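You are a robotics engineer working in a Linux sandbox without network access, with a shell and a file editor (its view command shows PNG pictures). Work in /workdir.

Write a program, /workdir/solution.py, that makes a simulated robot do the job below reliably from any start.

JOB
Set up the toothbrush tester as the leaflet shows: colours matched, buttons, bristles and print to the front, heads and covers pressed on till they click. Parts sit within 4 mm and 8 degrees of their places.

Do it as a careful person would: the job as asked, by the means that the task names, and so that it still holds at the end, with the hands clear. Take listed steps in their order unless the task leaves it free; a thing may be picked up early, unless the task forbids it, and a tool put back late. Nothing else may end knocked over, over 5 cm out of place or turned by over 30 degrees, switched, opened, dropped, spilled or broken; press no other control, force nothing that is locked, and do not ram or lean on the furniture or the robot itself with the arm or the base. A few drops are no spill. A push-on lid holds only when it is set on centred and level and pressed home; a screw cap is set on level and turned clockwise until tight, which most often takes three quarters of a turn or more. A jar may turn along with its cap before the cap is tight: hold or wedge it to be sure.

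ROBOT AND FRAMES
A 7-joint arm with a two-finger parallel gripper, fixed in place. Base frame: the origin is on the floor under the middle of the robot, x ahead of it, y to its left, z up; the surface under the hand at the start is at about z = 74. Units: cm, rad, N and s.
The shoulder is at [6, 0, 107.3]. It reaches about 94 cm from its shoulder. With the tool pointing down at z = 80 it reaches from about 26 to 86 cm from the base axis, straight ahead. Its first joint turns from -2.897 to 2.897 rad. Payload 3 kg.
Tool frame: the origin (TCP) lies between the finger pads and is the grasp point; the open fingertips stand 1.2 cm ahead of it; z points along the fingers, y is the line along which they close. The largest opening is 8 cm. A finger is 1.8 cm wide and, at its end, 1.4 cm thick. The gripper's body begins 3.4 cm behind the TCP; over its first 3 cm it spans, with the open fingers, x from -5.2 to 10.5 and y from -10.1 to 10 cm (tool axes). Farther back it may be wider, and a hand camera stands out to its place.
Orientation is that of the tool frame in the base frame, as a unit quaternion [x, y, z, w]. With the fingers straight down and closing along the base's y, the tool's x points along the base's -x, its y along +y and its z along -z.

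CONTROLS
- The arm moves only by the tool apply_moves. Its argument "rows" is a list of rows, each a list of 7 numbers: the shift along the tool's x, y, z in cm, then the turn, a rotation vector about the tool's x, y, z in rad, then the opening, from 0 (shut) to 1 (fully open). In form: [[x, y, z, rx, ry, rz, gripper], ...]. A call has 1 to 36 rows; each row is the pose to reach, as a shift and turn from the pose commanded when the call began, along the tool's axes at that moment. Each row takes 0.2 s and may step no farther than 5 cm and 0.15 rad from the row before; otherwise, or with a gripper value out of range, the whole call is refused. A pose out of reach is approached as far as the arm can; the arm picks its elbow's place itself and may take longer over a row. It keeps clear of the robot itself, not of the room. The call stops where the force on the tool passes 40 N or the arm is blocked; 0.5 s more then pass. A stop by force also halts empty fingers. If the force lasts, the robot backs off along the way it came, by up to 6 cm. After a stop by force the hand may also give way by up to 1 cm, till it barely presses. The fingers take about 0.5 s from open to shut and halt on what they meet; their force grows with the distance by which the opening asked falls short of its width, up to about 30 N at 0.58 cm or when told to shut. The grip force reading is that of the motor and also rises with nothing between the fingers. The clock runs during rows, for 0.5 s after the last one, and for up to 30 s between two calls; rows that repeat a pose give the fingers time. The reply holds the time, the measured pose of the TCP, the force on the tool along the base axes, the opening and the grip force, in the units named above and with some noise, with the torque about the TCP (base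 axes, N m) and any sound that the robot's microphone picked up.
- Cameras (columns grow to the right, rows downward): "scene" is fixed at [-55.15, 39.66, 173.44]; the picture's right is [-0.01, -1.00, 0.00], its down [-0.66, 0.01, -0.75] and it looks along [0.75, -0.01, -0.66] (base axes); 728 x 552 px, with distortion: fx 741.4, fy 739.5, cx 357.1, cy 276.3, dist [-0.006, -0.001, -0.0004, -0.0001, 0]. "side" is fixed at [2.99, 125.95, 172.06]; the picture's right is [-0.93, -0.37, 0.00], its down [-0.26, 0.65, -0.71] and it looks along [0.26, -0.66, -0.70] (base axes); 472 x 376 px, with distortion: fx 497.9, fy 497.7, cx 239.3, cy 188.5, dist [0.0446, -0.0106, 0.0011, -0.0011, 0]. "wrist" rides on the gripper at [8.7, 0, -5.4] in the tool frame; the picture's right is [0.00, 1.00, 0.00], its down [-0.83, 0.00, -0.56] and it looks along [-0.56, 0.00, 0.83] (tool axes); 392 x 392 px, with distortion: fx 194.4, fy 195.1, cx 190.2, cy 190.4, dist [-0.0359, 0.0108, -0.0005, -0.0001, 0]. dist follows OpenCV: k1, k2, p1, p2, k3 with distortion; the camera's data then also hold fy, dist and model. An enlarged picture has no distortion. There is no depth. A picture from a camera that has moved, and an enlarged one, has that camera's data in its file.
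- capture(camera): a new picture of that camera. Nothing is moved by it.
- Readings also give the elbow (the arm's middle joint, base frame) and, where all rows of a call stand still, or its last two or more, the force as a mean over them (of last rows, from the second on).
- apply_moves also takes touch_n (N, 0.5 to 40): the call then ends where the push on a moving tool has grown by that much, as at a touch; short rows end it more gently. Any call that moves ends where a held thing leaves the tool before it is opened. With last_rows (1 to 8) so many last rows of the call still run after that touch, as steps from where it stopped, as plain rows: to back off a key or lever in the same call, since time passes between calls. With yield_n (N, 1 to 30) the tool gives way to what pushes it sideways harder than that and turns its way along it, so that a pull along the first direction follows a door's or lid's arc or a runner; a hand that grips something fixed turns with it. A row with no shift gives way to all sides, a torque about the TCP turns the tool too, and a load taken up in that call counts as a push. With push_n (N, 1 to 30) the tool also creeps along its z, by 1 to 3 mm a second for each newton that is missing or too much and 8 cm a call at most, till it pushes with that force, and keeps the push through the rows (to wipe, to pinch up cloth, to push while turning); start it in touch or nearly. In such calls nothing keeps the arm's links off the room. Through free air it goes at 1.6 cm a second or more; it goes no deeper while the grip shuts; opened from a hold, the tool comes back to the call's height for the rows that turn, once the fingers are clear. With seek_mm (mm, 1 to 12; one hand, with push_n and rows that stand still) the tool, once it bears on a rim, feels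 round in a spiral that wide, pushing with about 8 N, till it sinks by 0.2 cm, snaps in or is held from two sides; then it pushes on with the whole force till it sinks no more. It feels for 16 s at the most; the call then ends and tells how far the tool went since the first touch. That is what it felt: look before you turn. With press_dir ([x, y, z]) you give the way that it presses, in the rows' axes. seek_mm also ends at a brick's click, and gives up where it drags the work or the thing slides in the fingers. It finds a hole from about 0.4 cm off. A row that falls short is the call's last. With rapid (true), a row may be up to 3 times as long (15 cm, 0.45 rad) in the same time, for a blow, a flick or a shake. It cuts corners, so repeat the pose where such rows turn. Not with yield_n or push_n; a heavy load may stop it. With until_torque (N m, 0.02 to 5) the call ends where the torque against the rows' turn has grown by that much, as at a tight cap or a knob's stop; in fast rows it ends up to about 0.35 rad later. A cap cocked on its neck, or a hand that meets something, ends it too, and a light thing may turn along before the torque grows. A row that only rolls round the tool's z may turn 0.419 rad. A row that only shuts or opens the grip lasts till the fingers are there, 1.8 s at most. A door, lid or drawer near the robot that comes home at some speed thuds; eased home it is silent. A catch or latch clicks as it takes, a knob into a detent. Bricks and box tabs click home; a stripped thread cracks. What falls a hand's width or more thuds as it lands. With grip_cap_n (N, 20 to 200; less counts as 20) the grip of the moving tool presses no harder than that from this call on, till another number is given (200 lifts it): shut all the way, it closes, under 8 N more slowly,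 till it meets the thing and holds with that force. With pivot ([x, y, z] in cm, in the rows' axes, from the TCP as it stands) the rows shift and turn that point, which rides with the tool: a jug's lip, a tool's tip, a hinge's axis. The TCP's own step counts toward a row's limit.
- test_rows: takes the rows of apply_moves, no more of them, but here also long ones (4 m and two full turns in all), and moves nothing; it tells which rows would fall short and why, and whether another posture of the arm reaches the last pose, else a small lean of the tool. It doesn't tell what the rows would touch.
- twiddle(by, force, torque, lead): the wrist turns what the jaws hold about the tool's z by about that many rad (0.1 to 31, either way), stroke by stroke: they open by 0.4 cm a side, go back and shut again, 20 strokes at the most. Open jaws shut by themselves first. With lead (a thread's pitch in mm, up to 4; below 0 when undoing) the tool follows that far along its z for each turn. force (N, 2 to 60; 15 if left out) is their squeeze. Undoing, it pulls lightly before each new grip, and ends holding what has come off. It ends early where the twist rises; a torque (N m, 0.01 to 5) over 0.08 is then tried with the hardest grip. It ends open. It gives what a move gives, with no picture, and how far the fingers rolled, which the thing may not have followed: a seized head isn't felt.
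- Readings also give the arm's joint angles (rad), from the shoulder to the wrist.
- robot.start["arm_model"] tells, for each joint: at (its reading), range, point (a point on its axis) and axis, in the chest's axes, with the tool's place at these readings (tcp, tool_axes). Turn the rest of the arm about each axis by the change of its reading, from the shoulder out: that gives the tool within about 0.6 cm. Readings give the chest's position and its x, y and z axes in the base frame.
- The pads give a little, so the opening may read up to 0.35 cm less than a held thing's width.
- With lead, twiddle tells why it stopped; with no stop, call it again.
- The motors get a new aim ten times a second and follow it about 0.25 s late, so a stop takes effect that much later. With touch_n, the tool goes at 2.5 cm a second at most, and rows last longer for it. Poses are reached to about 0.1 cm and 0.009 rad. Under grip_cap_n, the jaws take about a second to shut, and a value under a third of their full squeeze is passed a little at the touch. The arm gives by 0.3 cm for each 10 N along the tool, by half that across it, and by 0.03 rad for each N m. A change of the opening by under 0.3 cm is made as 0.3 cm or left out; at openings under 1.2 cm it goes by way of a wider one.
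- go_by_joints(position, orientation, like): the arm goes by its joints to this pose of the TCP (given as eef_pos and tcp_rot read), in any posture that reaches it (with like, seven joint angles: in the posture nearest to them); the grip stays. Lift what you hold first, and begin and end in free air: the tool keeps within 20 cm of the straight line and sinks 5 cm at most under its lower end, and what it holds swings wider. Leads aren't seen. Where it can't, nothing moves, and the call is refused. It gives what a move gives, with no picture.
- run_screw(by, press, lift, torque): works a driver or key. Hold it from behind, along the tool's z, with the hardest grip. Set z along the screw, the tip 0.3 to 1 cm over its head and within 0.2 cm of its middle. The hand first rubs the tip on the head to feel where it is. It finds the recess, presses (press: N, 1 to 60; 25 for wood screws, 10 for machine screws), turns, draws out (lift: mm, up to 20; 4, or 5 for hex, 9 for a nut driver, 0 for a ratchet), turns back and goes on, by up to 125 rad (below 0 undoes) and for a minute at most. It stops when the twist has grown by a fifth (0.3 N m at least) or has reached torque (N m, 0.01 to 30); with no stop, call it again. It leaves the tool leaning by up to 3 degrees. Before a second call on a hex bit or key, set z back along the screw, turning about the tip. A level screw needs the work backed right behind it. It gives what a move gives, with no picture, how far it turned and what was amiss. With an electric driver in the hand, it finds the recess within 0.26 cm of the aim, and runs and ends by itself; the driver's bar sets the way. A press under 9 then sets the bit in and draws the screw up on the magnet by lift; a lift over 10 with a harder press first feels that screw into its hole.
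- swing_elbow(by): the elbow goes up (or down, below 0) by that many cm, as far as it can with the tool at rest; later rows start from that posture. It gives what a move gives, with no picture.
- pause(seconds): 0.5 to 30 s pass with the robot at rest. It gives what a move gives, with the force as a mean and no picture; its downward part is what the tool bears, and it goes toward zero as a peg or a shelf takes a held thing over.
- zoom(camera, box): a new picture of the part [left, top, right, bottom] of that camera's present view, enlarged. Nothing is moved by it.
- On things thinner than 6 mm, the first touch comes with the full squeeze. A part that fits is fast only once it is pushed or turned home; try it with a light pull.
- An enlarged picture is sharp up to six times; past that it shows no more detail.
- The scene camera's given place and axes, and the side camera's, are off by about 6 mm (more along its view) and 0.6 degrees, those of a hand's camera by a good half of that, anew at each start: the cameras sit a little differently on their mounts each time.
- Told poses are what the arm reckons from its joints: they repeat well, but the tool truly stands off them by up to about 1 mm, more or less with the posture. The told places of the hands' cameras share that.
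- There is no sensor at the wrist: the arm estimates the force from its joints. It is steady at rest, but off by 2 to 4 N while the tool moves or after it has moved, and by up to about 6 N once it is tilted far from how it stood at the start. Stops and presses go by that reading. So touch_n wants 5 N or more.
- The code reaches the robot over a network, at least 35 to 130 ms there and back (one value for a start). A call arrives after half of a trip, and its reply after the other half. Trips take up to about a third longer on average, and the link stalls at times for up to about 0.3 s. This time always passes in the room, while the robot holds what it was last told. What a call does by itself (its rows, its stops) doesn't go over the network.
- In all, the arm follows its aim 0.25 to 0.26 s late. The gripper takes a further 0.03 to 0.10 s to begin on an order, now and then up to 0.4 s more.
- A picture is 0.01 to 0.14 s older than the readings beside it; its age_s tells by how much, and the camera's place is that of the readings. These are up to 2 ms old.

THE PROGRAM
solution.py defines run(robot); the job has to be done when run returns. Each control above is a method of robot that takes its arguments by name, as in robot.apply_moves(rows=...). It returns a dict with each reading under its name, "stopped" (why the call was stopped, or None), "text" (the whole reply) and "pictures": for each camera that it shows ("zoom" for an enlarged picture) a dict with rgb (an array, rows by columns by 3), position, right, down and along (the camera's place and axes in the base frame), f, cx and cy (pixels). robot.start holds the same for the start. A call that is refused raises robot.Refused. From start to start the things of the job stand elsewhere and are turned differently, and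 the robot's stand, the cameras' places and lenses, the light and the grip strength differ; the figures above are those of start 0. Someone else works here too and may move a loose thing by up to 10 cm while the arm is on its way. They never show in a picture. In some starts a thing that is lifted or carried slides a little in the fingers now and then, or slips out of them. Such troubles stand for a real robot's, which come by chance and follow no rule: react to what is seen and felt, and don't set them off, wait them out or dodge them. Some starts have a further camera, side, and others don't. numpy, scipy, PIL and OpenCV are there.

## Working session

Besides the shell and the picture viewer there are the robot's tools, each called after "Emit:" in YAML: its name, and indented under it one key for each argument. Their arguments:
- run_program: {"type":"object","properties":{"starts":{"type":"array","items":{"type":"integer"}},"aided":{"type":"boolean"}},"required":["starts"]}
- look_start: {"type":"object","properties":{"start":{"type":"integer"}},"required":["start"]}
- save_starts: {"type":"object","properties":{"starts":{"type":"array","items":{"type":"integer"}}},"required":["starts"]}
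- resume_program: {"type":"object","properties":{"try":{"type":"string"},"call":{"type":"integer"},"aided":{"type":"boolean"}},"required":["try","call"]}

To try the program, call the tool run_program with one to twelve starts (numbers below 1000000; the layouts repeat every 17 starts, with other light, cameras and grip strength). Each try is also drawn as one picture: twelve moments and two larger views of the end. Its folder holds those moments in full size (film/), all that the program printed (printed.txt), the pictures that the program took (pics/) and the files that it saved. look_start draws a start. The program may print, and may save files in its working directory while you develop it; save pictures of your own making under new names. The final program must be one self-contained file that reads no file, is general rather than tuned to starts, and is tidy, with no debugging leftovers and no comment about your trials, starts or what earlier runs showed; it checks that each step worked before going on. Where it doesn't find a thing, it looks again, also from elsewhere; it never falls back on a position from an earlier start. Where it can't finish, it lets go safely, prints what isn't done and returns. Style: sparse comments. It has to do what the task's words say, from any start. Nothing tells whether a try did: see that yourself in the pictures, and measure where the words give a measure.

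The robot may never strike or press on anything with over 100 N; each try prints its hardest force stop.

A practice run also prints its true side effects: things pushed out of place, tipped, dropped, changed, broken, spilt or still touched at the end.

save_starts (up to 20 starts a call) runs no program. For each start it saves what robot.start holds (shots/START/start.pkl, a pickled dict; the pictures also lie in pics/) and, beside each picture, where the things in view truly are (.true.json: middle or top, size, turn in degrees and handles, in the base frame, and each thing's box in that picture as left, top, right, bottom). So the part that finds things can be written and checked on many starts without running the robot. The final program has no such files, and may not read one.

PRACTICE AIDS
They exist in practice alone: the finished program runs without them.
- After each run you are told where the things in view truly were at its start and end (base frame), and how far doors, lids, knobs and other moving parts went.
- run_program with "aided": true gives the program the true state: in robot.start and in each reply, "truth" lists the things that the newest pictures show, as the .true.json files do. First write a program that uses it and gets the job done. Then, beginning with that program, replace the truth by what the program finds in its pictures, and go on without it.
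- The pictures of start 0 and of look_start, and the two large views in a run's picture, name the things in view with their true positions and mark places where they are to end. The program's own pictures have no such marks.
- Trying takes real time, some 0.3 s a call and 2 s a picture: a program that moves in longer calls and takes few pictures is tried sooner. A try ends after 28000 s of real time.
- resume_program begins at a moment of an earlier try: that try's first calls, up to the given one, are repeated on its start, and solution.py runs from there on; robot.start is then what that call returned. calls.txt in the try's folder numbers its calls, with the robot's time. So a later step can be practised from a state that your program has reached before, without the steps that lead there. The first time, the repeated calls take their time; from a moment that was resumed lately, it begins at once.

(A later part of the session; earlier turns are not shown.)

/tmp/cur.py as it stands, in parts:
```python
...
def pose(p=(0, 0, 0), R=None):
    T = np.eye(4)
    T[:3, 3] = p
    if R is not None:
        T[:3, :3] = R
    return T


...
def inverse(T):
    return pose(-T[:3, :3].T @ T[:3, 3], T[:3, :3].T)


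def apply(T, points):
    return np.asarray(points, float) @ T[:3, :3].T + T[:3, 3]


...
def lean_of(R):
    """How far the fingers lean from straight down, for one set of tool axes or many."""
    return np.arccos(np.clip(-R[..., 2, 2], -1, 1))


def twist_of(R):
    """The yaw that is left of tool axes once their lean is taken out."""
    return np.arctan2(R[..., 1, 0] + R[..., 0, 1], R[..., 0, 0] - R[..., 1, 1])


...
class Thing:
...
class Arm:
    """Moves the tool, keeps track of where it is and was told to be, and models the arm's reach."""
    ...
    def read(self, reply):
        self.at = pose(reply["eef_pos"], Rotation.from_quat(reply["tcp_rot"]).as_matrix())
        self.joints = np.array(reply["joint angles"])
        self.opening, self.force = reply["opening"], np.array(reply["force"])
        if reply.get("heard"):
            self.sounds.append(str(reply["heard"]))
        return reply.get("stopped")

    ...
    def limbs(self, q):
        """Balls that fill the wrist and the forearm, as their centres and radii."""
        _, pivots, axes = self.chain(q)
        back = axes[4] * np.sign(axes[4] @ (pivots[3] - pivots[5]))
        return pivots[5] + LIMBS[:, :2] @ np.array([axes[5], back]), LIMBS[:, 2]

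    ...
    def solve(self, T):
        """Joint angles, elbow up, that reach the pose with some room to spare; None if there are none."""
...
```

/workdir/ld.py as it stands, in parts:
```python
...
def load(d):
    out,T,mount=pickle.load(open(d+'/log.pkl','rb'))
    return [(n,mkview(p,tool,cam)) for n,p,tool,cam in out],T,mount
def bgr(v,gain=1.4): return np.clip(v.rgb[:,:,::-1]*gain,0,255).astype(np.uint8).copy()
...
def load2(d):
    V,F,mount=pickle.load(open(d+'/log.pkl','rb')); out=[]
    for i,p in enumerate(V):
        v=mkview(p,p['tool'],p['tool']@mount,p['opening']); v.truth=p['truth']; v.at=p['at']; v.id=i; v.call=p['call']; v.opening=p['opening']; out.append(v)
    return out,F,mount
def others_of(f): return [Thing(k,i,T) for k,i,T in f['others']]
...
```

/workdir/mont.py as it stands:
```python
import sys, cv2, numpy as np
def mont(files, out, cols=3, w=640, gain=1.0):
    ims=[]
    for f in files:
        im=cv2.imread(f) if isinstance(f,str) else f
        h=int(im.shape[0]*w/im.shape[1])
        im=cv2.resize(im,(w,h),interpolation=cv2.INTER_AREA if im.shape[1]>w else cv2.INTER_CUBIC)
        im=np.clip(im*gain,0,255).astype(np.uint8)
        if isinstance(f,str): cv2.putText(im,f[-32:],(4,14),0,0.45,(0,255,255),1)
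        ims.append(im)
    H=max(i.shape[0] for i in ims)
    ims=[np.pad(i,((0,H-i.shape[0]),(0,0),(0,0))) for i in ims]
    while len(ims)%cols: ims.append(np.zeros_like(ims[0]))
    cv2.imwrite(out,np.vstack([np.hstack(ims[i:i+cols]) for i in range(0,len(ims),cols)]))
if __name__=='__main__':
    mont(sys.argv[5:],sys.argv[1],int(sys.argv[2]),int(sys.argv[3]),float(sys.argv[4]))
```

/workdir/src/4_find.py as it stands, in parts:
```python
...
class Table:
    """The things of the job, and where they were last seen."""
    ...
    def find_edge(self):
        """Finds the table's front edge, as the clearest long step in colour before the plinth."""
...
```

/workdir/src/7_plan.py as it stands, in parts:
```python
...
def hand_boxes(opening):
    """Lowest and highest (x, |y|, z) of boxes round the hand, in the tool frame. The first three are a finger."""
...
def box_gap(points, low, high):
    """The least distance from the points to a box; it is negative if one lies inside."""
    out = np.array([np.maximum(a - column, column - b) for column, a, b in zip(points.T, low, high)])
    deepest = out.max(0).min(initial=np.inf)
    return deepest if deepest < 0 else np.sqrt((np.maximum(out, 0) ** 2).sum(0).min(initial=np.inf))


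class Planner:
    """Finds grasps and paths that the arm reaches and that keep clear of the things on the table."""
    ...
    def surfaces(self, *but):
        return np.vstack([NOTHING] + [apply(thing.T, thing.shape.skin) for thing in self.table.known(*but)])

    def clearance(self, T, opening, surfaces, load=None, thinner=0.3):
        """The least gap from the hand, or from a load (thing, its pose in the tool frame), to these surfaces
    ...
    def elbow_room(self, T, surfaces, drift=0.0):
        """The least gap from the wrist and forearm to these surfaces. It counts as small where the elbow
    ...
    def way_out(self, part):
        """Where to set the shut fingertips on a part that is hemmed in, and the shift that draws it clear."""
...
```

```bash
cd /workdir && grep -n -A16 -B12 "^FREE pink" runs/053_start1035/out.txt | cut -c1-260; cat showlog.py | head -40; cat mkstate.py; cat ld.py; cat src/2_shapes.py
```

```text
204-MOUNT teal cover call 548 t 964.3
205-  held True op 1.87 slip [-0.01 -0.01 -0.05] [-0.06  0.44  0.03] err [0.06 0.01 0.1 ] yaw 0.2 tilt 0.3/1 share 1.00 v149
206-  held True op 1.87 slip [-0.   -0.01 -0.06] [-0.05  0.55  0.01] err [0.08 0.06 0.03] yaw -0.4 tilt 0.2/0 share 1.00 v150
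207-  sight teal head True err [ 0.01 -0.01  0.09] yaw 0.2 tilt 1.1/0 share 0.90 v151
208-  held True op 1.87 slip [ 0.01 -0.01 -0.07] [-0.07  0.57  0.03] err [ 0.04 -0.    0.12] yaw 0.1 tilt 0.5/1 share 0.97 v152
209-   [564] {} uv [-7.9 -1.2 24.1] F [-0.1, -2.4, 18.4] op 1.87  snap
210-  push False F [-0.1 -2.4 18.4] short -0.08 
211-  sight teal cover True err [0.03 0.06 0.11] yaw 0.3 tilt 0.0/0 share 0.96 v153
212-  CONFIRMED teal cover err [0.03 0.06 0.11] yaw 0.3 tilt 0.0/0 share 0.96 v153
213-TAKE pink cover call 568 t 991.0
214-  sight pink cover True err [0.07 0.05 0.05] yaw 0.3 tilt 0.0/0 share 0.81 v154
215-  examined err [0.   0.06 0.06] yaw 0.5 tilt 0.4/0 up [0.   0.01 1.  ] uv [37.4 -4.2  0.9] share 0.98 v157
216:FREE pink cover call 581 t 1014.0
217-DRAG pink cover call 581 t 1014.0
218-   !! pink head cover [70.6, 17.6, 75.0] -30.0 -> [72.2, 18.1, 75.0] -29.0 tilt 0 uv [38.2 -2.7  0.9]
219-   [588] {'push_n': 8} uv [38.3 -2.2  3.5] F [0.3, -0.6, -1.8] op 0.0 in row 8: the force on the tool passed its limit at 41 N (the readings are from after the stop) 
220-  examined err [ 0.04 -0.01  0.05] yaw 0.4 tilt 0.2/0 up [0. 0. 1.] uv [38.3 -2.7  0.9] share 0.96 v160
221-  sight pink cover True err [0.1  0.06 0.05] yaw 0.4 tilt 0.2/0 share 0.97 v161
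222-  grasp [ 0.   -0.04  1.89] yaw -90 lean 0.25 opening 1.87 share 0.98 v161
223-  held True op 1.87 slip [ 0.03 -0.01 -0.1 ] [0.02 0.07 0.01] err [0.04 0.04 0.05] yaw 0.4 tilt 0.1/0 share 1.00 v162
224-MOUNT pink cover call 606 t 1067.4
225-  held True op 1.87 slip [ 0.04 -0.01 -0.09] [0.   0.37 0.02] err [ 0.01 -0.01  0.09] yaw 0.1 tilt 14.5/14 share 1.00 v163
226-  held True op 1.87 slip [ 0.04 -0.01 -0.09] [-0.01  0.47  0.03] err [0.09 0.   0.07] yaw 0.1 tilt 0.2/0 share 0.98 v164
227-  sight pink head True err [ 0.01 -0.07  0.08] yaw -0.1 tilt 0.1/0 share 0.94 v165
228-  held True op 1.87 slip [ 0.04 -0.01 -0.1 ] [-0.    0.47  0.01] err [-0.02  0.04  0.13] yaw -0.0 tilt 0.4/1 share 0.98 v166
229-   [624] {} uv [-0.  -1.3 24.3] F [-1.4, -0.7, 20.1] op 1.87  snap
230-  push False F [-1.4 -0.7 20.1] short -0.09 
231-  sight pink cover True err [-0.01  0.01  0.18] yaw 0.3 tilt 0.2/0 share 0.96 v167
232-  CONFIRMED pink cover err [-0.01  0.01  0.18] yaw 0.3 tilt 0.2/0 share 0.96 v167
import sys,pickle,cv2,numpy as np
from mont import mont
L=pickle.load(open(sys.argv[1],'rb')); idx=eval(sys.argv[2]); ims=[]
for i in idx:
    im=L[i][1]['rgb'][:,:,::-1].copy(); im=np.clip(im*float(sys.argv[5]),0,255).astype(np.uint8); cv2.putText(im,f'{i} {L[i][0]}',(4,14),0,0.45,(0,255,255),1); ims.append(im)
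mont(ims,'v/a.png',int(sys.argv[3]),int(sys.argv[4]))
# python mkstate.py RUNDIR : saves what the job knew just before the card, for xr.py
from ld import *
import sys
V,F,m=pickle.load(open(sys.argv[1]+'/log.pkl','rb'))
f=[f for f in F if f['kind']=='card' and tuple(f['slack'])==(1,1,0.2,0.02,0.02,0.1)][0]
pickle.dump((m,f['others'],f['T']),open('/workdir/state.pkl','wb'))
import glob, pickle, json
exec(''.join(open(f).read() for f in sorted(glob.glob('/workdir/'+__import__('os').environ.get('SRC','src')+'/[1-8]*.py'))))
from mont import mont
np.set_printoptions(precision=3,suppress=True,linewidth=200)
def mkview(p,tool,cam,opening=8):
    v=View(p,cam,[apply(tool,q) for q in finger_pieces(opening)+[box((-3, 2.0), (-10, 10), (-5, -3.4))]]); v.tool=tool; return v
def load(d):
    out,T,mount=pickle.load(open(d+'/log.pkl','rb'))
    return [(n,mkview(p,tool,cam)) for n,p,tool,cam in out],T,mount
def bgr(v,gain=1.4): return np.clip(v.rgb[:,:,::-1]*gain,0,255).astype(np.uint8).copy()
def truth(s):
    T={}
    for f in glob.glob(f'/workdir/shots/{s%17}/pics/*.true.json'):
        for t in json.load(open(f))['things']: T[(t['name'],tuple(t['centre']))]=t
    return list(T.values())

import os
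KIND={'brush cradle':('cradle','white'),'back card':('card','sky'),'tester plinth':('plinth','blue'),'leaflet':('leaflet','white')}
def tthings(tr):
    out=[]
    for t in tr:
        n=t['name']; w=n.split()
        kind,ink=KIND.get(n) or ((n,'grey') if 'holder' in n else (w[-1],w[0]))
        T=standing(*t['centre'][:2],t['foot_top_z'][0],np.radians(t['yaw']))
        if kind=='head': T=T@pose((0,0.09,0))
        if kind=='leaflet': T=T@pose((0,-9.65,0))
        if not any(o.kind==kind and o.ink==ink and norm(o.T[:3,3]-T[:3,3])<0.5 for o in out): out.append(Thing(kind,ink,T))
    return out
def runtruth(d):
    s=int(d.split('start')[-1]); tr=truth(s)
    if os.path.exists(d+'/truth.pkl'): tr=pickle.load(open(d+'/truth.pkl','rb'))+tr
    return tthings(tr)
RUNS=['runs/009_start8']+[f'runs/010_start{s}' for s in (1,3,6,9,11,12,13,14)]
def overlay(im,v,th,T=None,col=(0,255,255),k=1):
    T=th.T if T is None else T
    for p,n,ink in outline(v,th,T,step=3):
        for q in v.project(apply(T,p)): cv2.circle(im,(int((q[0]+.5)*k),int((q[1]+.5)*k)),0,col,-1)

def load2(d):
    V,F,mount=pickle.load(open(d+'/log.pkl','rb')); out=[]
    for i,p in enumerate(V):
        v=mkview(p,p['tool'],p['tool']@mount,p['opening']); v.truth=p['truth']; v.at=p['at']; v.id=i; v.call=p['call']; v.opening=p['opening']; out.append(v)
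    return out,F,mount
def others_of(f): return [Thing(k,i,T) for k,i,T in f['others']]
def show(v,th,T,others=(),k=1,crop=False,gain=1.3,reach=2.5):
    im=bgr(v,gain); sc=in_front(v,th,T,others); p,n,found,clear=matches(v,th,T,reach,sc); px=v.project(apply(T,p)); o=np.zeros(2)
    if crop:
        q=v.project(th.points(T)); c=(q.min(0)+q.max(0))/2; h=int(np.ptp(q,axis=0).max()/2+8); o=(c-h).astype(int)
        im=cv2.warpAffine(im,np.float32([[1,0,-o[0]],[0,1,-o[1]]]),(2*h,2*h)); k=392/(2*h)
    im=cv2.resize(im,None,fx=k,fy=k,interpolation=cv2.INTER_CUBIC); s=v.scale(th.middle(T))
    for q,f,nn,c in zip(px,found,n,clear):
        ok=c>.3 and abs((f-q)@nn)<1+.012*s
        cv2.circle(im,tuple(((q-o+.5)*k).astype(int)),1,(0,255,255) if ok else (0,0,255),-1)
    cv2.putText(im,f'v{v.id}',(3,12),0,.4,(0,255,0),1)
    return im
def lastfit(F,vid,kind=None):
    c=[f for f in F if f['views']==[vid] and kind in (None,f['kind'])]; return max(c,key=lambda f:f['share'])
def heldview(v):
    v.blind=v.draw([apply(v.tool,box((-3, 2.0), (-10, 10), (-5, -3.4)))],grow=2+int(v.f/150)); return v
def fingers(v): return Thing("fingers", "grey", v.at, shape=Shape([(p, None) for p in finger_pieces(v.opening)]))
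def vtruth(V,kind,ink=None):
    for v in V:
        for k,i,t in v.truth:
            if k==kind and ink in (None,i): return tthings([t])[0]


# ---------------------------------------------------------------- the things

@dataclass
class Shape:
    solids: list            # convex pieces as (vertices, ink); ink None is the thing's own colour
    marks: tuple = ()       # flat marks as (vertices, ink, outward normal)

    def __post_init__(self):
        self.vertices = np.vstack([v for v, _ in self.solids])
        self.skin = np.vstack([skin(v) for v, _ in self.solids])
        self.planes = [np.unique(ConvexHull(v).equations.round(4), axis=0) for v, _ in self.solids]


def skin(vertices, step=0.9):
    """Points all over the surface of a convex piece."""
    points = []
    for a, b, c in vertices[ConvexHull(vertices).simplices]:
        n = int(max(norm(a - b), norm(b - c), norm(c - a)) / step) + 1
        i, j = np.triu_indices(n + 1)
        points.append(a + np.outer(j / n, b - a) + np.outer(i / n, c - b))
    points = np.vstack(points)
    points = points[np.argsort(-norm(points - vertices.mean(0)))]
    return points[np.unique(np.round(points / (0.6 * step)), axis=0, return_index=True)[1]]


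POCKETS = (-7.8, 0.0, 7.8)
SOCKETS = {"handle": (-6.2, 0, 6.2), "head": (-5.5, 0, 5.5)}
ROUND = ("handle", "head")
SHAPES = {
    "plinth": Shape([(slab(12.49, 5.98, 0.3, 3), None)],
                    [(slab(10.05, 0.17, 2.93, 2.93) + (0, 4.6, 0), "black", Z)]
                    + [(slab(2.08, 2.48, 2.96, 2.96) + (u, -1.2, 0), "black", Z) for u in POCKETS]
                    + [(rounded(2.64, 0.76, 0.7, -6)[:, [0, 2, 1]] + (u, 0, 1.64), "white", -Y) for u in POCKETS]),
    "cradle": Shape([(np.vstack([rounded(2.0 - cut, 2.4 - cut, 0.22 - cut, z) for cut, z in
                                 ((0.1, 0), (0, 0.17), (0, 2.02), (0.09, 2.13), (0.2, 2.2))]), None),
                     (np.vstack([slab(0.5, 0.3, 2.2, 3.1), slab(0.4, 0.2, 3.1, 3.2)]), None)]),
    "handle": Shape([(lathe((0, 1.3), (0.2, 1.35), (6.7, 1.35), (12.4, 1.145), (13.0, 0.79)), None),
                     (lathe((13.0, 0.19), (14.66, 0.19), (14.8, 0.1)), "steel")],
                    [(disc(9.5, (-1.26, 0.52)), "white", -Y)]
                    + [(disc(z, (-1.37, 0.135)), "white", -Y) for z in (5.78, 6.58, 7.38)]),
    "head": Shape([(lathe((0, 0.72), (1.14, 0.72), (1.99, 0.66), (3.59, 0.4)), None),
                   (lathe((3.59, 0.4), (5.9, 0.28)), None),
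                   (disc(6.3, (0.3, 0.61), (-0.3, 0.61)), None),
                   (disc(6.3, (-0.3, 0.56), (-0.89, 0.56)), "bristle")],
                  [(disc(6.3, (-0.91, 0.31)), "sky", -Y)]),
    "cover": Shape([(np.vstack([rounded(half, half, r, z) for half, r, z in
                                ((0.95, 0.46, 0), (0.95, 0.46, 1.75), (0.86, 0.39, 1.95), (0.65, 0.28, 2.1))]), None)],
                   [(box((-0.4, 0.4), (-0.95,), (z - 0.075, z + 0.075)) @ side.T, "black", side @ -Y)
                    for side in (turn(k * np.pi / 2 * Z) for k in range(4)) for z in (0.8, 1.3)]
                   + [(slab(0.665, 0.665, 0.11, 0.11), "black", -Z)]),
    "card": Shape([(slab(10, 0.15, 0, 14), None)]),
    "handle holder": Shape([(slab(9.5, 3, 0, 3.4), None)]),
    "head holder": Shape([(slab(8.5, 2.5, 0, 1.2), None)]
                         + [(lathe((1.2, 0.18), (2.6, 0.18)) + u * X, "steel") for u in SOCKETS["head"]]),
    "poster holder": Shape([(slab(11.25, 3, 0, 2.6), None)]),
    "leaflet": Shape([(np.array([[x, y, z] for x in (-21, 21)
                                 for y, z in ((0, 0), (0.4, 0), (14.1, 26.5), (14.5, 26.3))]), None)]),
}


def finger_pieces(opening):
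    """The fingers' outline in the tool frame."""
    h = opening / 2
    pad = box((-0.95, 0.95), (h - 0.05, h + 1.45), (-1.1, 1.25))
    shank = np.vstack([box((-1.0, 1.0), (h + 0.5, h + 1.6), (-0.2,)), box((-1.3, 1.3), (h + 0.6, h + 2.9), (-3.6,))])
    return [piece * (1, side, 1) for piece in (pad, shank) for side in (-1, 1)]


@dataclass(eq=False)
class Thing:
    kind: str
    ink: str
    T: np.ndarray = None
    base: "Thing" = None        # what it belongs on
    seat: tuple = None          # its place there
    done: bool = False
    clicked: bool = False
    fallen: bool = False        # it may lie any way up
    faced: bool = True          # it is known which side is its front
    lost: np.ndarray = None     # its pose when it slipped out of the hand
    refuted: tuple = ()         # places where a close look did not find it
    shunned: tuple = ()         # grasps that came to nothing
    tries: int = 0
    shape: Shape = None

    def __post_init__(self):
        self.shape = self.shape or SHAPES[self.kind]

    @property
    def name(self):
        return f"{self.ink} {self.kind}" if self.ink in COLOURS else self.kind

    def points(self, T=None):
        return apply(self.T if T is None else T, self.shape.vertices)

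    def middle(self, T=None):
        points = self.points(T)
        return (points.min(0) + points.max(0)) / 2

    @property
    def size(self):
        return np.ptp(self.shape.vertices, axis=0).max()

    def resting(self, R):
        """The pose with these axes in which the thing touches the table at the origin."""
        return pose((0, 0, TABLE - (self.shape.vertices @ R[2]).min()), R)

    def mishaps(self, hold):
        return sum(norm(rotvec(inverse(hold) @ T)) < 0.2 for T in self.shunned)

    def pieces(self):
        return [apply(self.T, vertices) for vertices, _ in self.shape.solids]

    def hides(self, eye, points):
        """Which of the points lie behind this thing, seen from the eye."""
        eye, points = apply(inverse(self.T), eye), apply(inverse(self.T), points)
        hidden = np.zeros(len(points), bool)
        for planes in self.shape.planes:
            start, end = planes[:, :3] @ eye + planes[:, 3] - 0.12, points @ planes[:, :3].T + planes[:, 3] - 0.12
            t = start / np.where(abs(start - end) < 1e-9, 1e-9, start - end)
            enter, leave = np.where(start > 0, t, 0).max(1), np.where((start <= 0) & (end > 0), t, 1).min(1)
            hidden |= (enter < leave) & ~((start > 0) & (end > 0)).any(1)
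        return hidden
```

```bash
cd /workdir && cat > tdg.py <<'EOF'
from ld import *
import sys
d='runs/053_start1035'
V,F,m=load2(d); Q=pickle.load(open(d+'/q.pkl','rb'))
f=[f for f in F if f['views']==[155,156,157]][-1]
oth=others_of(f)
for n,q,p,r in Q:
    if 582<=n<=590:
        T=pose(p,Rotation.from_quat(r).as_matrix())
        print(n,np.array(q),np.array(p),'lean',round(float(lean_of(T)),2),'yaw',np.degrees(twist_of(T)).round())
        if n in(587,588):
            for o in oth:
                loc=apply(inverse(T),apply(o.T,o.shape.skin)); fo=np.c_[loc[:,0],abs(loc[:,1]),loc[:,2]]
                g=[round(box_gap(fo,*b),2) for b in hand_boxes(0)]
                if min(g)<4: print('   ',o.name,g)
mont([bgr(V[i]) for i in (154,155,156,157,158,159,160,161)],'v/a.png',4,392)
EOF
python tdg.py; sed -n 582,592p runs/053_start1035/calls.txt
```

```text
582 [ 0.195  0.904  0.119  1.03  -0.08   1.534  0.058] [74.09 18.51 92.29] lean 0.32 yaw -166.0
583 [-0.005  0.443  0.274  2.025  0.014  0.304 -0.323] [70.9  17.9  92.37] lean 0.4 yaw -149.0
584 [ 0.26   0.429  0.016  2.016  0.3    0.316 -0.522] [70.94 17.91 92.34] lean 0.4 yaw -150.0
585 [ 0.208  0.614  0.086  1.991  0.337  0.157 -0.585] [70.89 17.84 83.52] lean 0.4 yaw -150.0
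586 [ 0.18   0.744  0.12   1.943  0.337  0.075 -0.607] [70.94 17.87 78.14] lean 0.4 yaw -150.0
587 [ 0.176  0.757  0.126  1.937  0.337  0.065 -0.611] [70.92 17.89 77.61] lean 0.4 yaw -150.0
    head holder [np.float64(1.74), np.float64(2.58), np.float64(3.59), np.float64(3.07), np.float64(4.36), np.float64(11.31)]
    poster holder [np.float64(3.94), np.float64(4.85), np.float64(5.78), np.float64(6.02), np.float64(6.36), np.float64(13.81)]
588 [ 0.208  0.789  0.091  1.864  0.323  0.113 -0.583] [72.59 18.45 77.59] lean 0.4 yaw -150.0
    head holder [np.float64(2.51), np.float64(2.87), np.float64(3.79), np.float64(3.05), np.float64(3.76), np.float64(10.66)]
    poster holder [np.float64(2.31), np.float64(3.39), np.float64(4.51), np.float64(5.34), np.float64(5.68), np.float64(13.13)]
    card [np.float64(5.18), np.float64(5.72), np.float64(5.94), np.float64(3.86), np.float64(2.93), np.float64(5.45)]
589 [ 0.23   0.649  0.061  1.92   0.309  0.197 -0.55 ] [72.53 18.5  83.6 ] lean 0.4 yaw -150.0
590 [ 0.229  0.478  0.002  1.81   0.066  0.792 -0.761] [70.39 15.64 92.35] lean 0.08 yaw -126.0
582 1020.6 s apply_moves
583 1023.6 s apply_moves
584 1024.8 s go_by_joints
585 1026.4 s apply_moves
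586 1029.3 s apply_moves
587 1031.1 s apply_moves
588 1033.1 s apply_moves
589 1036.3 s apply_moves
590 1039.5 s apply_moves
591 1039.5 s zoom
592 1043.8 s apply_moves
```

View /workdir/v/a.png

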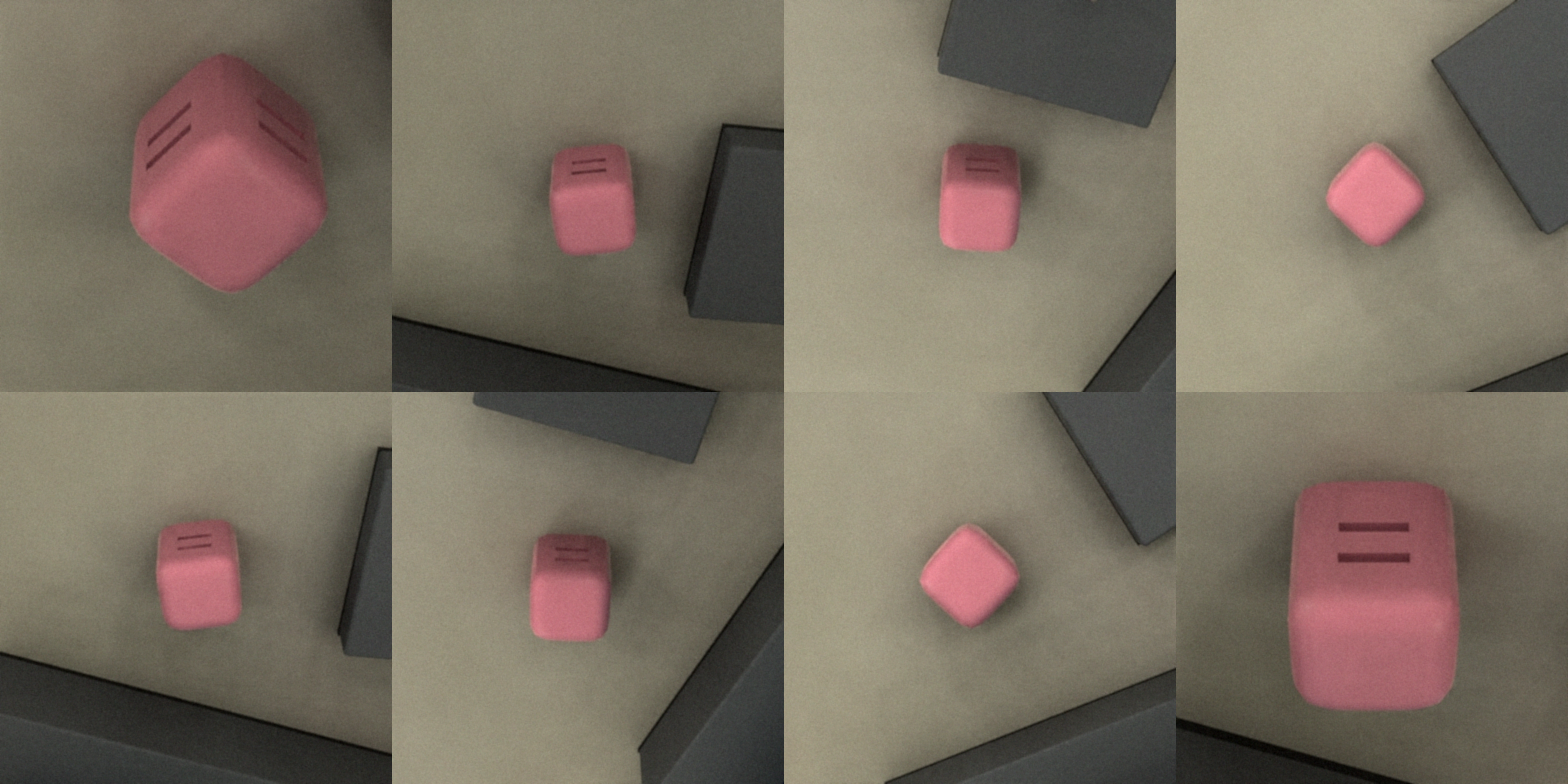

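```bash
cd /workdir && cat > tdg2.py <<'EOF'
from ld import *
import sys,time
d='runs/053_start1035'
V,F,m=load2(d); Q=pickle.load(open(d+'/q.pkl','rb'))
f=[f for f in F if f['views']==[155,156,157]][-1]
oth=others_of(f)
class R: start=pickle.load(open('shots/15/start.pkl','rb'))
arm=Arm(R); t=Table(); t.known=lambda *b:[o for o in oth if o not in b]
t.plinth=[o for o in oth if o.kind=='plinth'][0]; t.views=V[1:6]; t.find_edge()
P=Planner(arm,t); part=Thing('cover','pink',f['T']); Sf=P.surfaces(part)
for n,q,p,r in Q:
    if 586<=n<=588:
        c,rad=arm.limbs(np.array(q)); print(n,(cdist(c,Sf).min(1)-rad), P.elbow_room(pose(p,Rotation.from_quat(r).as_matrix()),Sf))
for need in (1.5,2.2,3.0,4.0):
    P.reachable=lambda T,s,drift=0:P.elbow_room(T,s,drift)>need
    t0=time.time(); r=P.way_out(part)
    print(need,time.time()-t0,r and (r[1],lean_of(r[0]),np.degrees(twist_of(r[0])),arm.solve(r[0]),P.clearance(r[0],0,Sf)))
EOF
python tdg2.py; grep -l "passed its limit" runs/0[3-5]*/out.txt | wc -l; grep -h -B3 "passed its limit" runs/0[3-5]*/out.txt | grep "push_n" | cut -c1-170; echo; grep -c "^DRAG" runs/0[3-5]*/out.txt | grep -v ":0" | wc -l
```

```text
586 [15.04  15.198 12.479 14.633 17.916 22.133 27.424 32.022] 1.8339222352965507
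587 [14.565 14.74  12.464 14.484 17.686 21.886 27.182 31.74 ] 1.7562193465495897
588 [15.157 14.187 12.275 14.112 17.034 21.119 26.379 30.816] 2.078350210012814
1.5 0.9328882694244385 (array([-2.772, -1.148,  0.   ]), np.float64(0.0), np.float64(-164.89492979462204), array([ 0.259,  0.794,  0.   ,  1.699,  0.   ,  0.649, -0.005]), np.float64(1.9052594766803987))
2.2 0.8888590335845947 (array([-2.772, -1.148,  0.   ]), np.float64(0.0), np.float64(-164.89492979462204), array([ 0.259,  0.794,  0.   ,  1.699,  0.   ,  0.649, -0.005]), np.float64(1.9052594766803987))
3.0 0.901993989944458 (array([-2.772, -1.148,  0.   ]), np.float64(0.0), np.float64(-164.89492979462204), array([ 0.259,  0.794,  0.   ,  1.699,  0.   ,  0.649, -0.005]), np.float64(1.9052594766803987))
4.0 0.8916378021240234 (array([-2.772, -1.148,  0.   ]), np.float64(0.0), np.float64(-164.89492979462204), array([ 0.259,  0.794,  0.   ,  1.699,  0.   ,  0.649, -0.005]), np.float64(1.9052594766803987))
4
   [447] {'push_n': 8} uv [  2.5 -12.6   2.6] F [-0.8, 0.5, 1.0] op 0.0 in row 3: the force on the tool passed its limit at 40 N (the readings are from after the stop) 
   [464] {'push_n': 8} uv [  2.8 -12.5   2.7] F [-1.3, -0.7, 0.3] op 0.0 in row 2: the force on the tool passed its limit at 40 N (the readings are from after the stop) 
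   [560] {'push_n': 8} uv [ -7.4 -14.7   2.6] F [-0.5, 0.8, -0.4] op 0.0 in row 2: the force on the tool passed its limit at 40 N (the readings are from after the stop) 
   [588] {'push_n': 8} uv [38.3 -2.2  3.5] F [0.3, -0.6, -1.8] op 0.0 in row 8: the force on the tool passed its limit at 41 N (the readings are from after the stop) 

24
```

```bash
cd /workdir && cat > tdg3.py <<'EOF'
import glob,re,pickle,numpy as np
from scipy.spatial.transform import Rotation
for f in sorted(glob.glob('runs/0[2-5]*/out.txt')):
    L=open(f).read().split('\n')
    try: Q={n:(q,p,r) for n,q,p,r in pickle.load(open(f[:-7]+'q.pkl','rb'))}
    except Exception: continue
    for i,l in enumerate(L):
        if l.startswith('DRAG'):
            n=int(l.split('call ')[1].split()[0]); stop=[x for x in L[i+1:i+4] if 'passed its limit' in x and 'push_n' in x]
            k=min((k for k in Q if n<k<=n+9),key=lambda k:Q[k][1][2],default=None)
            if k is None: continue
            q,p,r=Q[k]; z=Rotation.from_quat(r).as_matrix()[:,2]
            print(f[5:-8],l[5:].split(' call')[0],'bend %.2f lean %.2f r %.0f z %.1f'%(q[5],np.arccos(-z[2]),np.hypot(*p[:2]),p[2]),'STOP' if stop else '')
EOF
python tdg3.py
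```

```text
021_start12 black cover bend 0.27 lean 0.00 r 53 z 77.3 
022_start175 teal cover bend -0.10 lean 0.25 r 55 z 76.0 
022_start175 teal cover bend -0.53 lean 0.51 r 55 z 75.5 
023_start215 black cover bend 0.57 lean 0.65 r 59 z 77.4 
023_start215 black cover bend 1.07 lean 0.65 r 59 z 77.4 STOP
023_start215 black cover bend 1.07 lean 0.65 r 59 z 77.4 STOP
023_start215 black cover bend 1.08 lean 0.66 r 59 z 77.4 STOP
023_start215 black cover bend 0.26 lean 0.01 r 53 z 77.1 
024_start226 pink head bend 0.28 lean 0.00 r 53 z 76.4 
024_start226 pink head bend 0.23 lean 0.01 r 52 z 76.5 
024_start228 teal head bend 0.96 lean 0.66 r 68 z 76.7 
024_start228 teal head bend 0.37 lean 0.16 r 71 z 76.5 
024_start228 teal head bend 0.63 lean 0.00 r 73 z 75.3 
024_start228 teal head bend 0.64 lean 0.01 r 73 z 76.0 
027_start253 pink cover bend 0.66 lean 0.00 r 73 z 77.3 
027_start256 black cover bend 0.28 lean 0.00 r 52 z 77.3 
029_start250 card bend 0.85 lean 0.01 r 80 z 77.0 
029_start250 card bend 0.86 lean 0.01 r 80 z 77.0 
029_start250 card bend 0.91 lean 0.01 r 82 z 75.5 
029_start252 card bend -0.03 lean 0.01 r 40 z 75.5 
029_start253 pink cover bend 0.66 lean 0.01 r 73 z 77.3 
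029_start253 card bend 0.50 lean 0.00 r 68 z 75.5 
029_start255 card bend 0.95 lean 0.15 r 73 z 75.6 
030_start304 pink cover bend 0.65 lean nan r 73 z 77.3 
034_start324 teal cover bend 0.01 lean 0.15 r 50 z 75.3 
034_start325 black handle bend 0.37 lean 0.00 r 54 z 78.2 
034_start325 black handle bend 0.39 lean 0.00 r 55 z 78.2 
034_start325 black handle bend 0.39 lean 0.00 r 56 z 78.2 
034_start325 black handle bend 0.37 lean 0.00 r 55 z 78.0 
034_start325 black handle bend 0.38 lean 0.01 r 55 z 78.3 
034_start325 black handle bend 0.37 lean 0.00 r 55 z 77.7 
034_start325 black handle bend 0.39 lean 0.00 r 55 z 78.3 
034_start325 black handle bend 0.38 lean 0.01 r 55 z 78.0 
035_start340 black head bend 0.17 lean 0.01 r 47 z 76.5 
035_start340 black head bend 0.08 lean 0.01 r 43 z 76.6 
035_start340 card bend 0.62 lean 0.01 r 73 z 75.5 
035_start345 teal head bend 0.24 lean 0.00 r 51 z 75.6 
035_start345 teal head bend 0.21 lean 0.00 r 49 z 75.8 
036_start346 black cover bend 0.28 lean 0.00 r 53 z 77.1 
036_start347 pink head bend 0.15 lean 0.01 r 48 z 75.2 
036_start347 pink head bend -0.08 lean 0.16 r 49 z 75.3 
036_start347 pink head bend -0.05 lean 0.16 r 49 z 75.3 
036_start347 pink head bend -0.06 lean 0.15 r 48 z 75.3 
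036_start347 pink head bend -0.06 lean 0.15 r 49 z 75.3 
036_start347 pink head bend -0.01 lean 0.15 r 48 z 75.3 
036_start347 pink head bend 0.15 lean 0.01 r 47 z 75.9 
036_start347 pink head bend 0.13 lean 0.01 r 45 z 75.9 
036_start348 cradle bend 0.45 lean 0.15 r 49 z 78.5 
036_start348 black head bend 0.44 lean 0.01 r 64 z 76.0 
036_start349 pink head bend 0.04 lean 0.00 r 39 z 76.5 STOP
036_start349 pink head bend 0.04 lean 0.00 r 39 z 76.6 STOP
036_start349 pink head bend 0.07 lean 0.00 r 41 z 76.5 
036_start349 pink head bend 0.01 lean 0.01 r 39 z 76.5 
036_start349 pink head bend -0.05 lean 0.01 r 37 z 76.5 
036_start349 pink head bend -0.01 lean nan r 37 z 76.5 STOP
036_start349 pink head bend -0.06 lean 0.00 r 35 z 76.5 
036_start349 pink head bend 0.08 lean 0.15 r 33 z 76.3 
037_start340 pink head bend -0.03 lean 0.15 r 47 z 75.8 
037_start340 pink head bend 0.14 lean 0.01 r 48 z 76.4 
037_start341 pink head bend 0.28 lean 0.01 r 52 z 76.6 
037_start341 pink head bend 0.29 lean 0.00 r 53 z 76.6 
037_start341 pink head bend 0.44 lean 0.01 r 60 z 76.5 
037_start341 pink head bend 0.43 lean 0.00 r 59 z 76.5 
037_start341 pink head bend 0.52 lean 0.00 r 63 z 76.5 
037_start341 pink head bend 0.52 lean 0.00 r 63 z 76.5 
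037_start341 pink head bend 0.64 lean 0.00 r 68 z 76.5 
037_start341 pink head bend 0.70 lean 0.00 r 71 z 76.5 
037_start341 pink head bend 0.76 lean 0.01 r 73 z 76.5 
037_start341 pink head bend 0.83 lean 0.00 r 75 z 76.5 
037_start341 pink head bend 0.84 lean 0.00 r 75 z 75.8 
037_start347 cradle bend 1.01 lean 0.00 r 81 z 78.4 
037_start347 pink cover bend 0.06 lean 0.16 r 53 z 77.2 
037_start347 pink cover bend 0.07 lean 0.15 r 53 z 77.2 
037_start347 pink cover bend -0.36 lean 0.41 r 53 z 77.3 
037_start349 pink head bend 0.12 lean 0.00 r 43 z 76.0 
037_start349 pink head bend 0.19 lean 0.01 r 47 z 76.6 
037_start349 pink head bend -0.01 lean 0.14 r 44 z 76.4 
037_start349 pink head bend 0.18 lean 0.00 r 44 z 76.4 
037_start349 pink head bend 0.30 lean 0.00 r 51 z 76.4 
037_start351 black head bend 0.10 lean 0.01 r 45 z 76.5 
037_start351 black cover bend 1.56 lean 0.65 r 72 z 76.0 
037_start351 black cover bend 1.16 lean 0.40 r 72 z 77.3 
037_start351 black cover bend 0.46 lean 0.16 r 75 z 75.3 
037_start351 black cover bend 0.67 lean 0.15 r 81 z 77.4 
038_start340 black head bend 0.13 lean 0.00 r 45 z 76.6 
038_start341 black head bend 0.23 lean 0.00 r 52 z 75.2 
038_start341 black head bend 0.17 lean 0.00 r 47 z 76.6 
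038_start352 pink head bend 0.05 lean 0.14 r 47 z 76.0 
038_start352 pink head bend 0.20 lean 0.01 r 49 z 76.4 
038_start353 teal handle bend 0.58 lean 0.00 r 67 z 77.8 
038_start353 pink head bend 0.12 lean 0.15 r 58 z 76.5 
038_start354 cradle bend 0.12 lean 0.00 r 43 z 78.4 
039_start406 pink cover bend 0.14 lean 0.40 r 76 z 77.5 
040_start412 card bend 1.11 lean 0.39 r 65 z 77.8 
040_start412 card bend 1.17 lean 0.39 r 67 z 77.9 
040_start412 card bend 1.10 lean 0.39 r 65 z 77.7 
040_start412 card bend 1.09 lean 0.40 r 67 z 77.7 
040_start412 card bend 1.00 lean 0.40 r 65 z 77.7 
040_start412 card bend 1.15 lean 0.40 r 67 z 77.8 
040_start412 card bend 0.91 lean 0.40 r 65 z 77.7 
040_start412 card bend 0.81 lean 0.40 r 67 z 77.8 
040_start412 card bend 1.06 lean 0.40 r 65 z 77.7 
040_start412 card bend 0.84 lean 0.65 r 67 z 77.8 
040_start412 card bend 0.69 lean 0.40 r 65 z 77.8 
040_start412 card bend 1.14 lean 0.40 r 67 z 77.7 
040_start412 card bend 1.10 lean 0.39 r 65 z 77.8 
040_start414 card bend 0.35 lean 0.01 r 60 z 75.6 
051_start423 pink cover bend 0.48 lean 0.15 r 76 z 77.4 
053_start1035 teal cover bend 0.43 lean 0.01 r 62 z 77.3 
053_start1035 pink cover bend 0.11 lean 0.40 r 75 z 77.6 STOP/workdir/tdg3.py:13: RuntimeWarning: invalid value encountered in arccos
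  print(f[5:-8],l[5:].split(' call')[0],'bend %.2f lean %.2f r %.0f z %.1f'%(q[5],np.arccos(-z[2]),np.hypot(*p[:2]),p[2]),'STOP' if stop else '')
```

```bash
cd /workdir && cat src/*.py > solution.py && cp solution.py src_final4.txt && python -m pyflakes solution.py; awk 'length>120' solution.py | wc -l; grep -n "open(\|pickle\|truth\|import" solution.py; grep -n "#" solution.py | grep -v "# ----" | cut -c1-140; head -30 solution.py
```

```text
0
6:from dataclasses import dataclass, replace
7:from functools import cache, lru_cache
8:from itertools import islice, product, takewhile
10:import cv2
11:import numpy as np
12:from scipy import ndimage, optimize
13:from scipy.spatial import ConvexHull
14:from scipy.spatial.distance import cdist
15:from scipy.spatial.transform import Rotation
128:    solids: list            # convex pieces as (vertices, ink); ink None is the thing's own colour
129:    marks: tuple = ()       # flat marks as (vertices, ink, outward normal)
197:    base: "Thing" = None        # what it belongs on
198:    seat: tuple = None          # its place there
201:    fallen: bool = False        # it may lie any way up
202:    faced: bool = True          # it is known which side is its front
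203:    lost: np.ndarray = None     # its pose when it slipped out of the hand
204:    refuted: tuple = ()         # places where a close look did not find it
205:    shunned: tuple = ()         # grasps that came to nothing
306:    # A board that is seen edge-on shows its place only by its two ends, so these count for more.
384:    met: int        # points of the outline that lie on an edge in the pictures
463:# Bounds of brightness, log(red / green) and log(blue / green), all relative to the table.
557:STORED = {"handle": 0.6, "head": 1.2, "card": 0.4}      # height of a part's foot in its holder
558:STAND = 30                                              # radius of the robot's stand
560:TIPS = {                                                # turns from upright in which a fallen part may rest
608:        self.edge = None        # a pose on the table's front edge, with y inwards
634:            # The plinth is sought before the camera is calibrated, so its colour may make up for poor edges.
676:        # A cradle's outline is the same either way up, but its peg cannot be sunk in what it rests on.
693:        # One end of a fallen part can pass for a cover of its colour.
809:# Places from the wrist's centre, along the sixth axis and towards the elbow, and the arm's radius there.
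1026:LOW = 4.7                       # a load is carried at least this high over the table
1027:NOTHING = np.zeros((1, 3))      # stands for no surface at all
1033:    T: np.ndarray       # the tool's pose in the thing's frame
1036:    play: float = 1.8   # how much wider the fingers stand as they come down
1037:    skew: float = 0.0   # how far the hand must lean across the thing to reach it
1075:# Points on the card's rim, each with the way across to the far edge.
1078:# Where a lying part is taken: heights along its axis, and how far above that axis.
1158:        # A nearly straight wrist flips over unless the fingers stay in the arm's plane.
1481:ENTRY = {"cradle": 0.7, "handle": 1.0, "head": 1.8, "cover": 1.8, "card": 1.8}     # how deep a part goes on
1483:FIRM = 33       # the force, in N, up to which these are pressed on
1484:PLAY = {    # how far a thing that takes a part may be from where it was last seen
1499:        self.held = self.grip = None        # the part in the hand, and its pose in the tool frame
1500:        self.attempts = 0                   # to mount it with this grip
1965:        # A light part would bounce far from a height, so it stays low for as long as it can.
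"""Sets up the toothbrush tester as its leaflet shows: cradles, handles, heads, covers, back card.

Lengths are in cm and poses are 4x4 matrices. A thing's origin is the middle of its foot, with z up and its
front towards -y.
"""
from dataclasses import dataclass, replace
from functools import cache, lru_cache
from itertools import islice, product, takewhile

import cv2
import numpy as np
from scipy import ndimage, optimize
from scipy.spatial import ConvexHull
from scipy.spatial.distance import cdist
from scipy.spatial.transform import Rotation

X, Y, Z = np.eye(3)
TABLE = 74.0
COLOURS = ("teal", "pink", "black")


class Trouble(Exception):
    """A step did not work."""


# ---------------------------------------------------------------- geometry

def pose(p=(0, 0, 0), R=None):
    T = np.eye(4)
    T[:3, 3] = p
python3.13: No module named pyflakes
```

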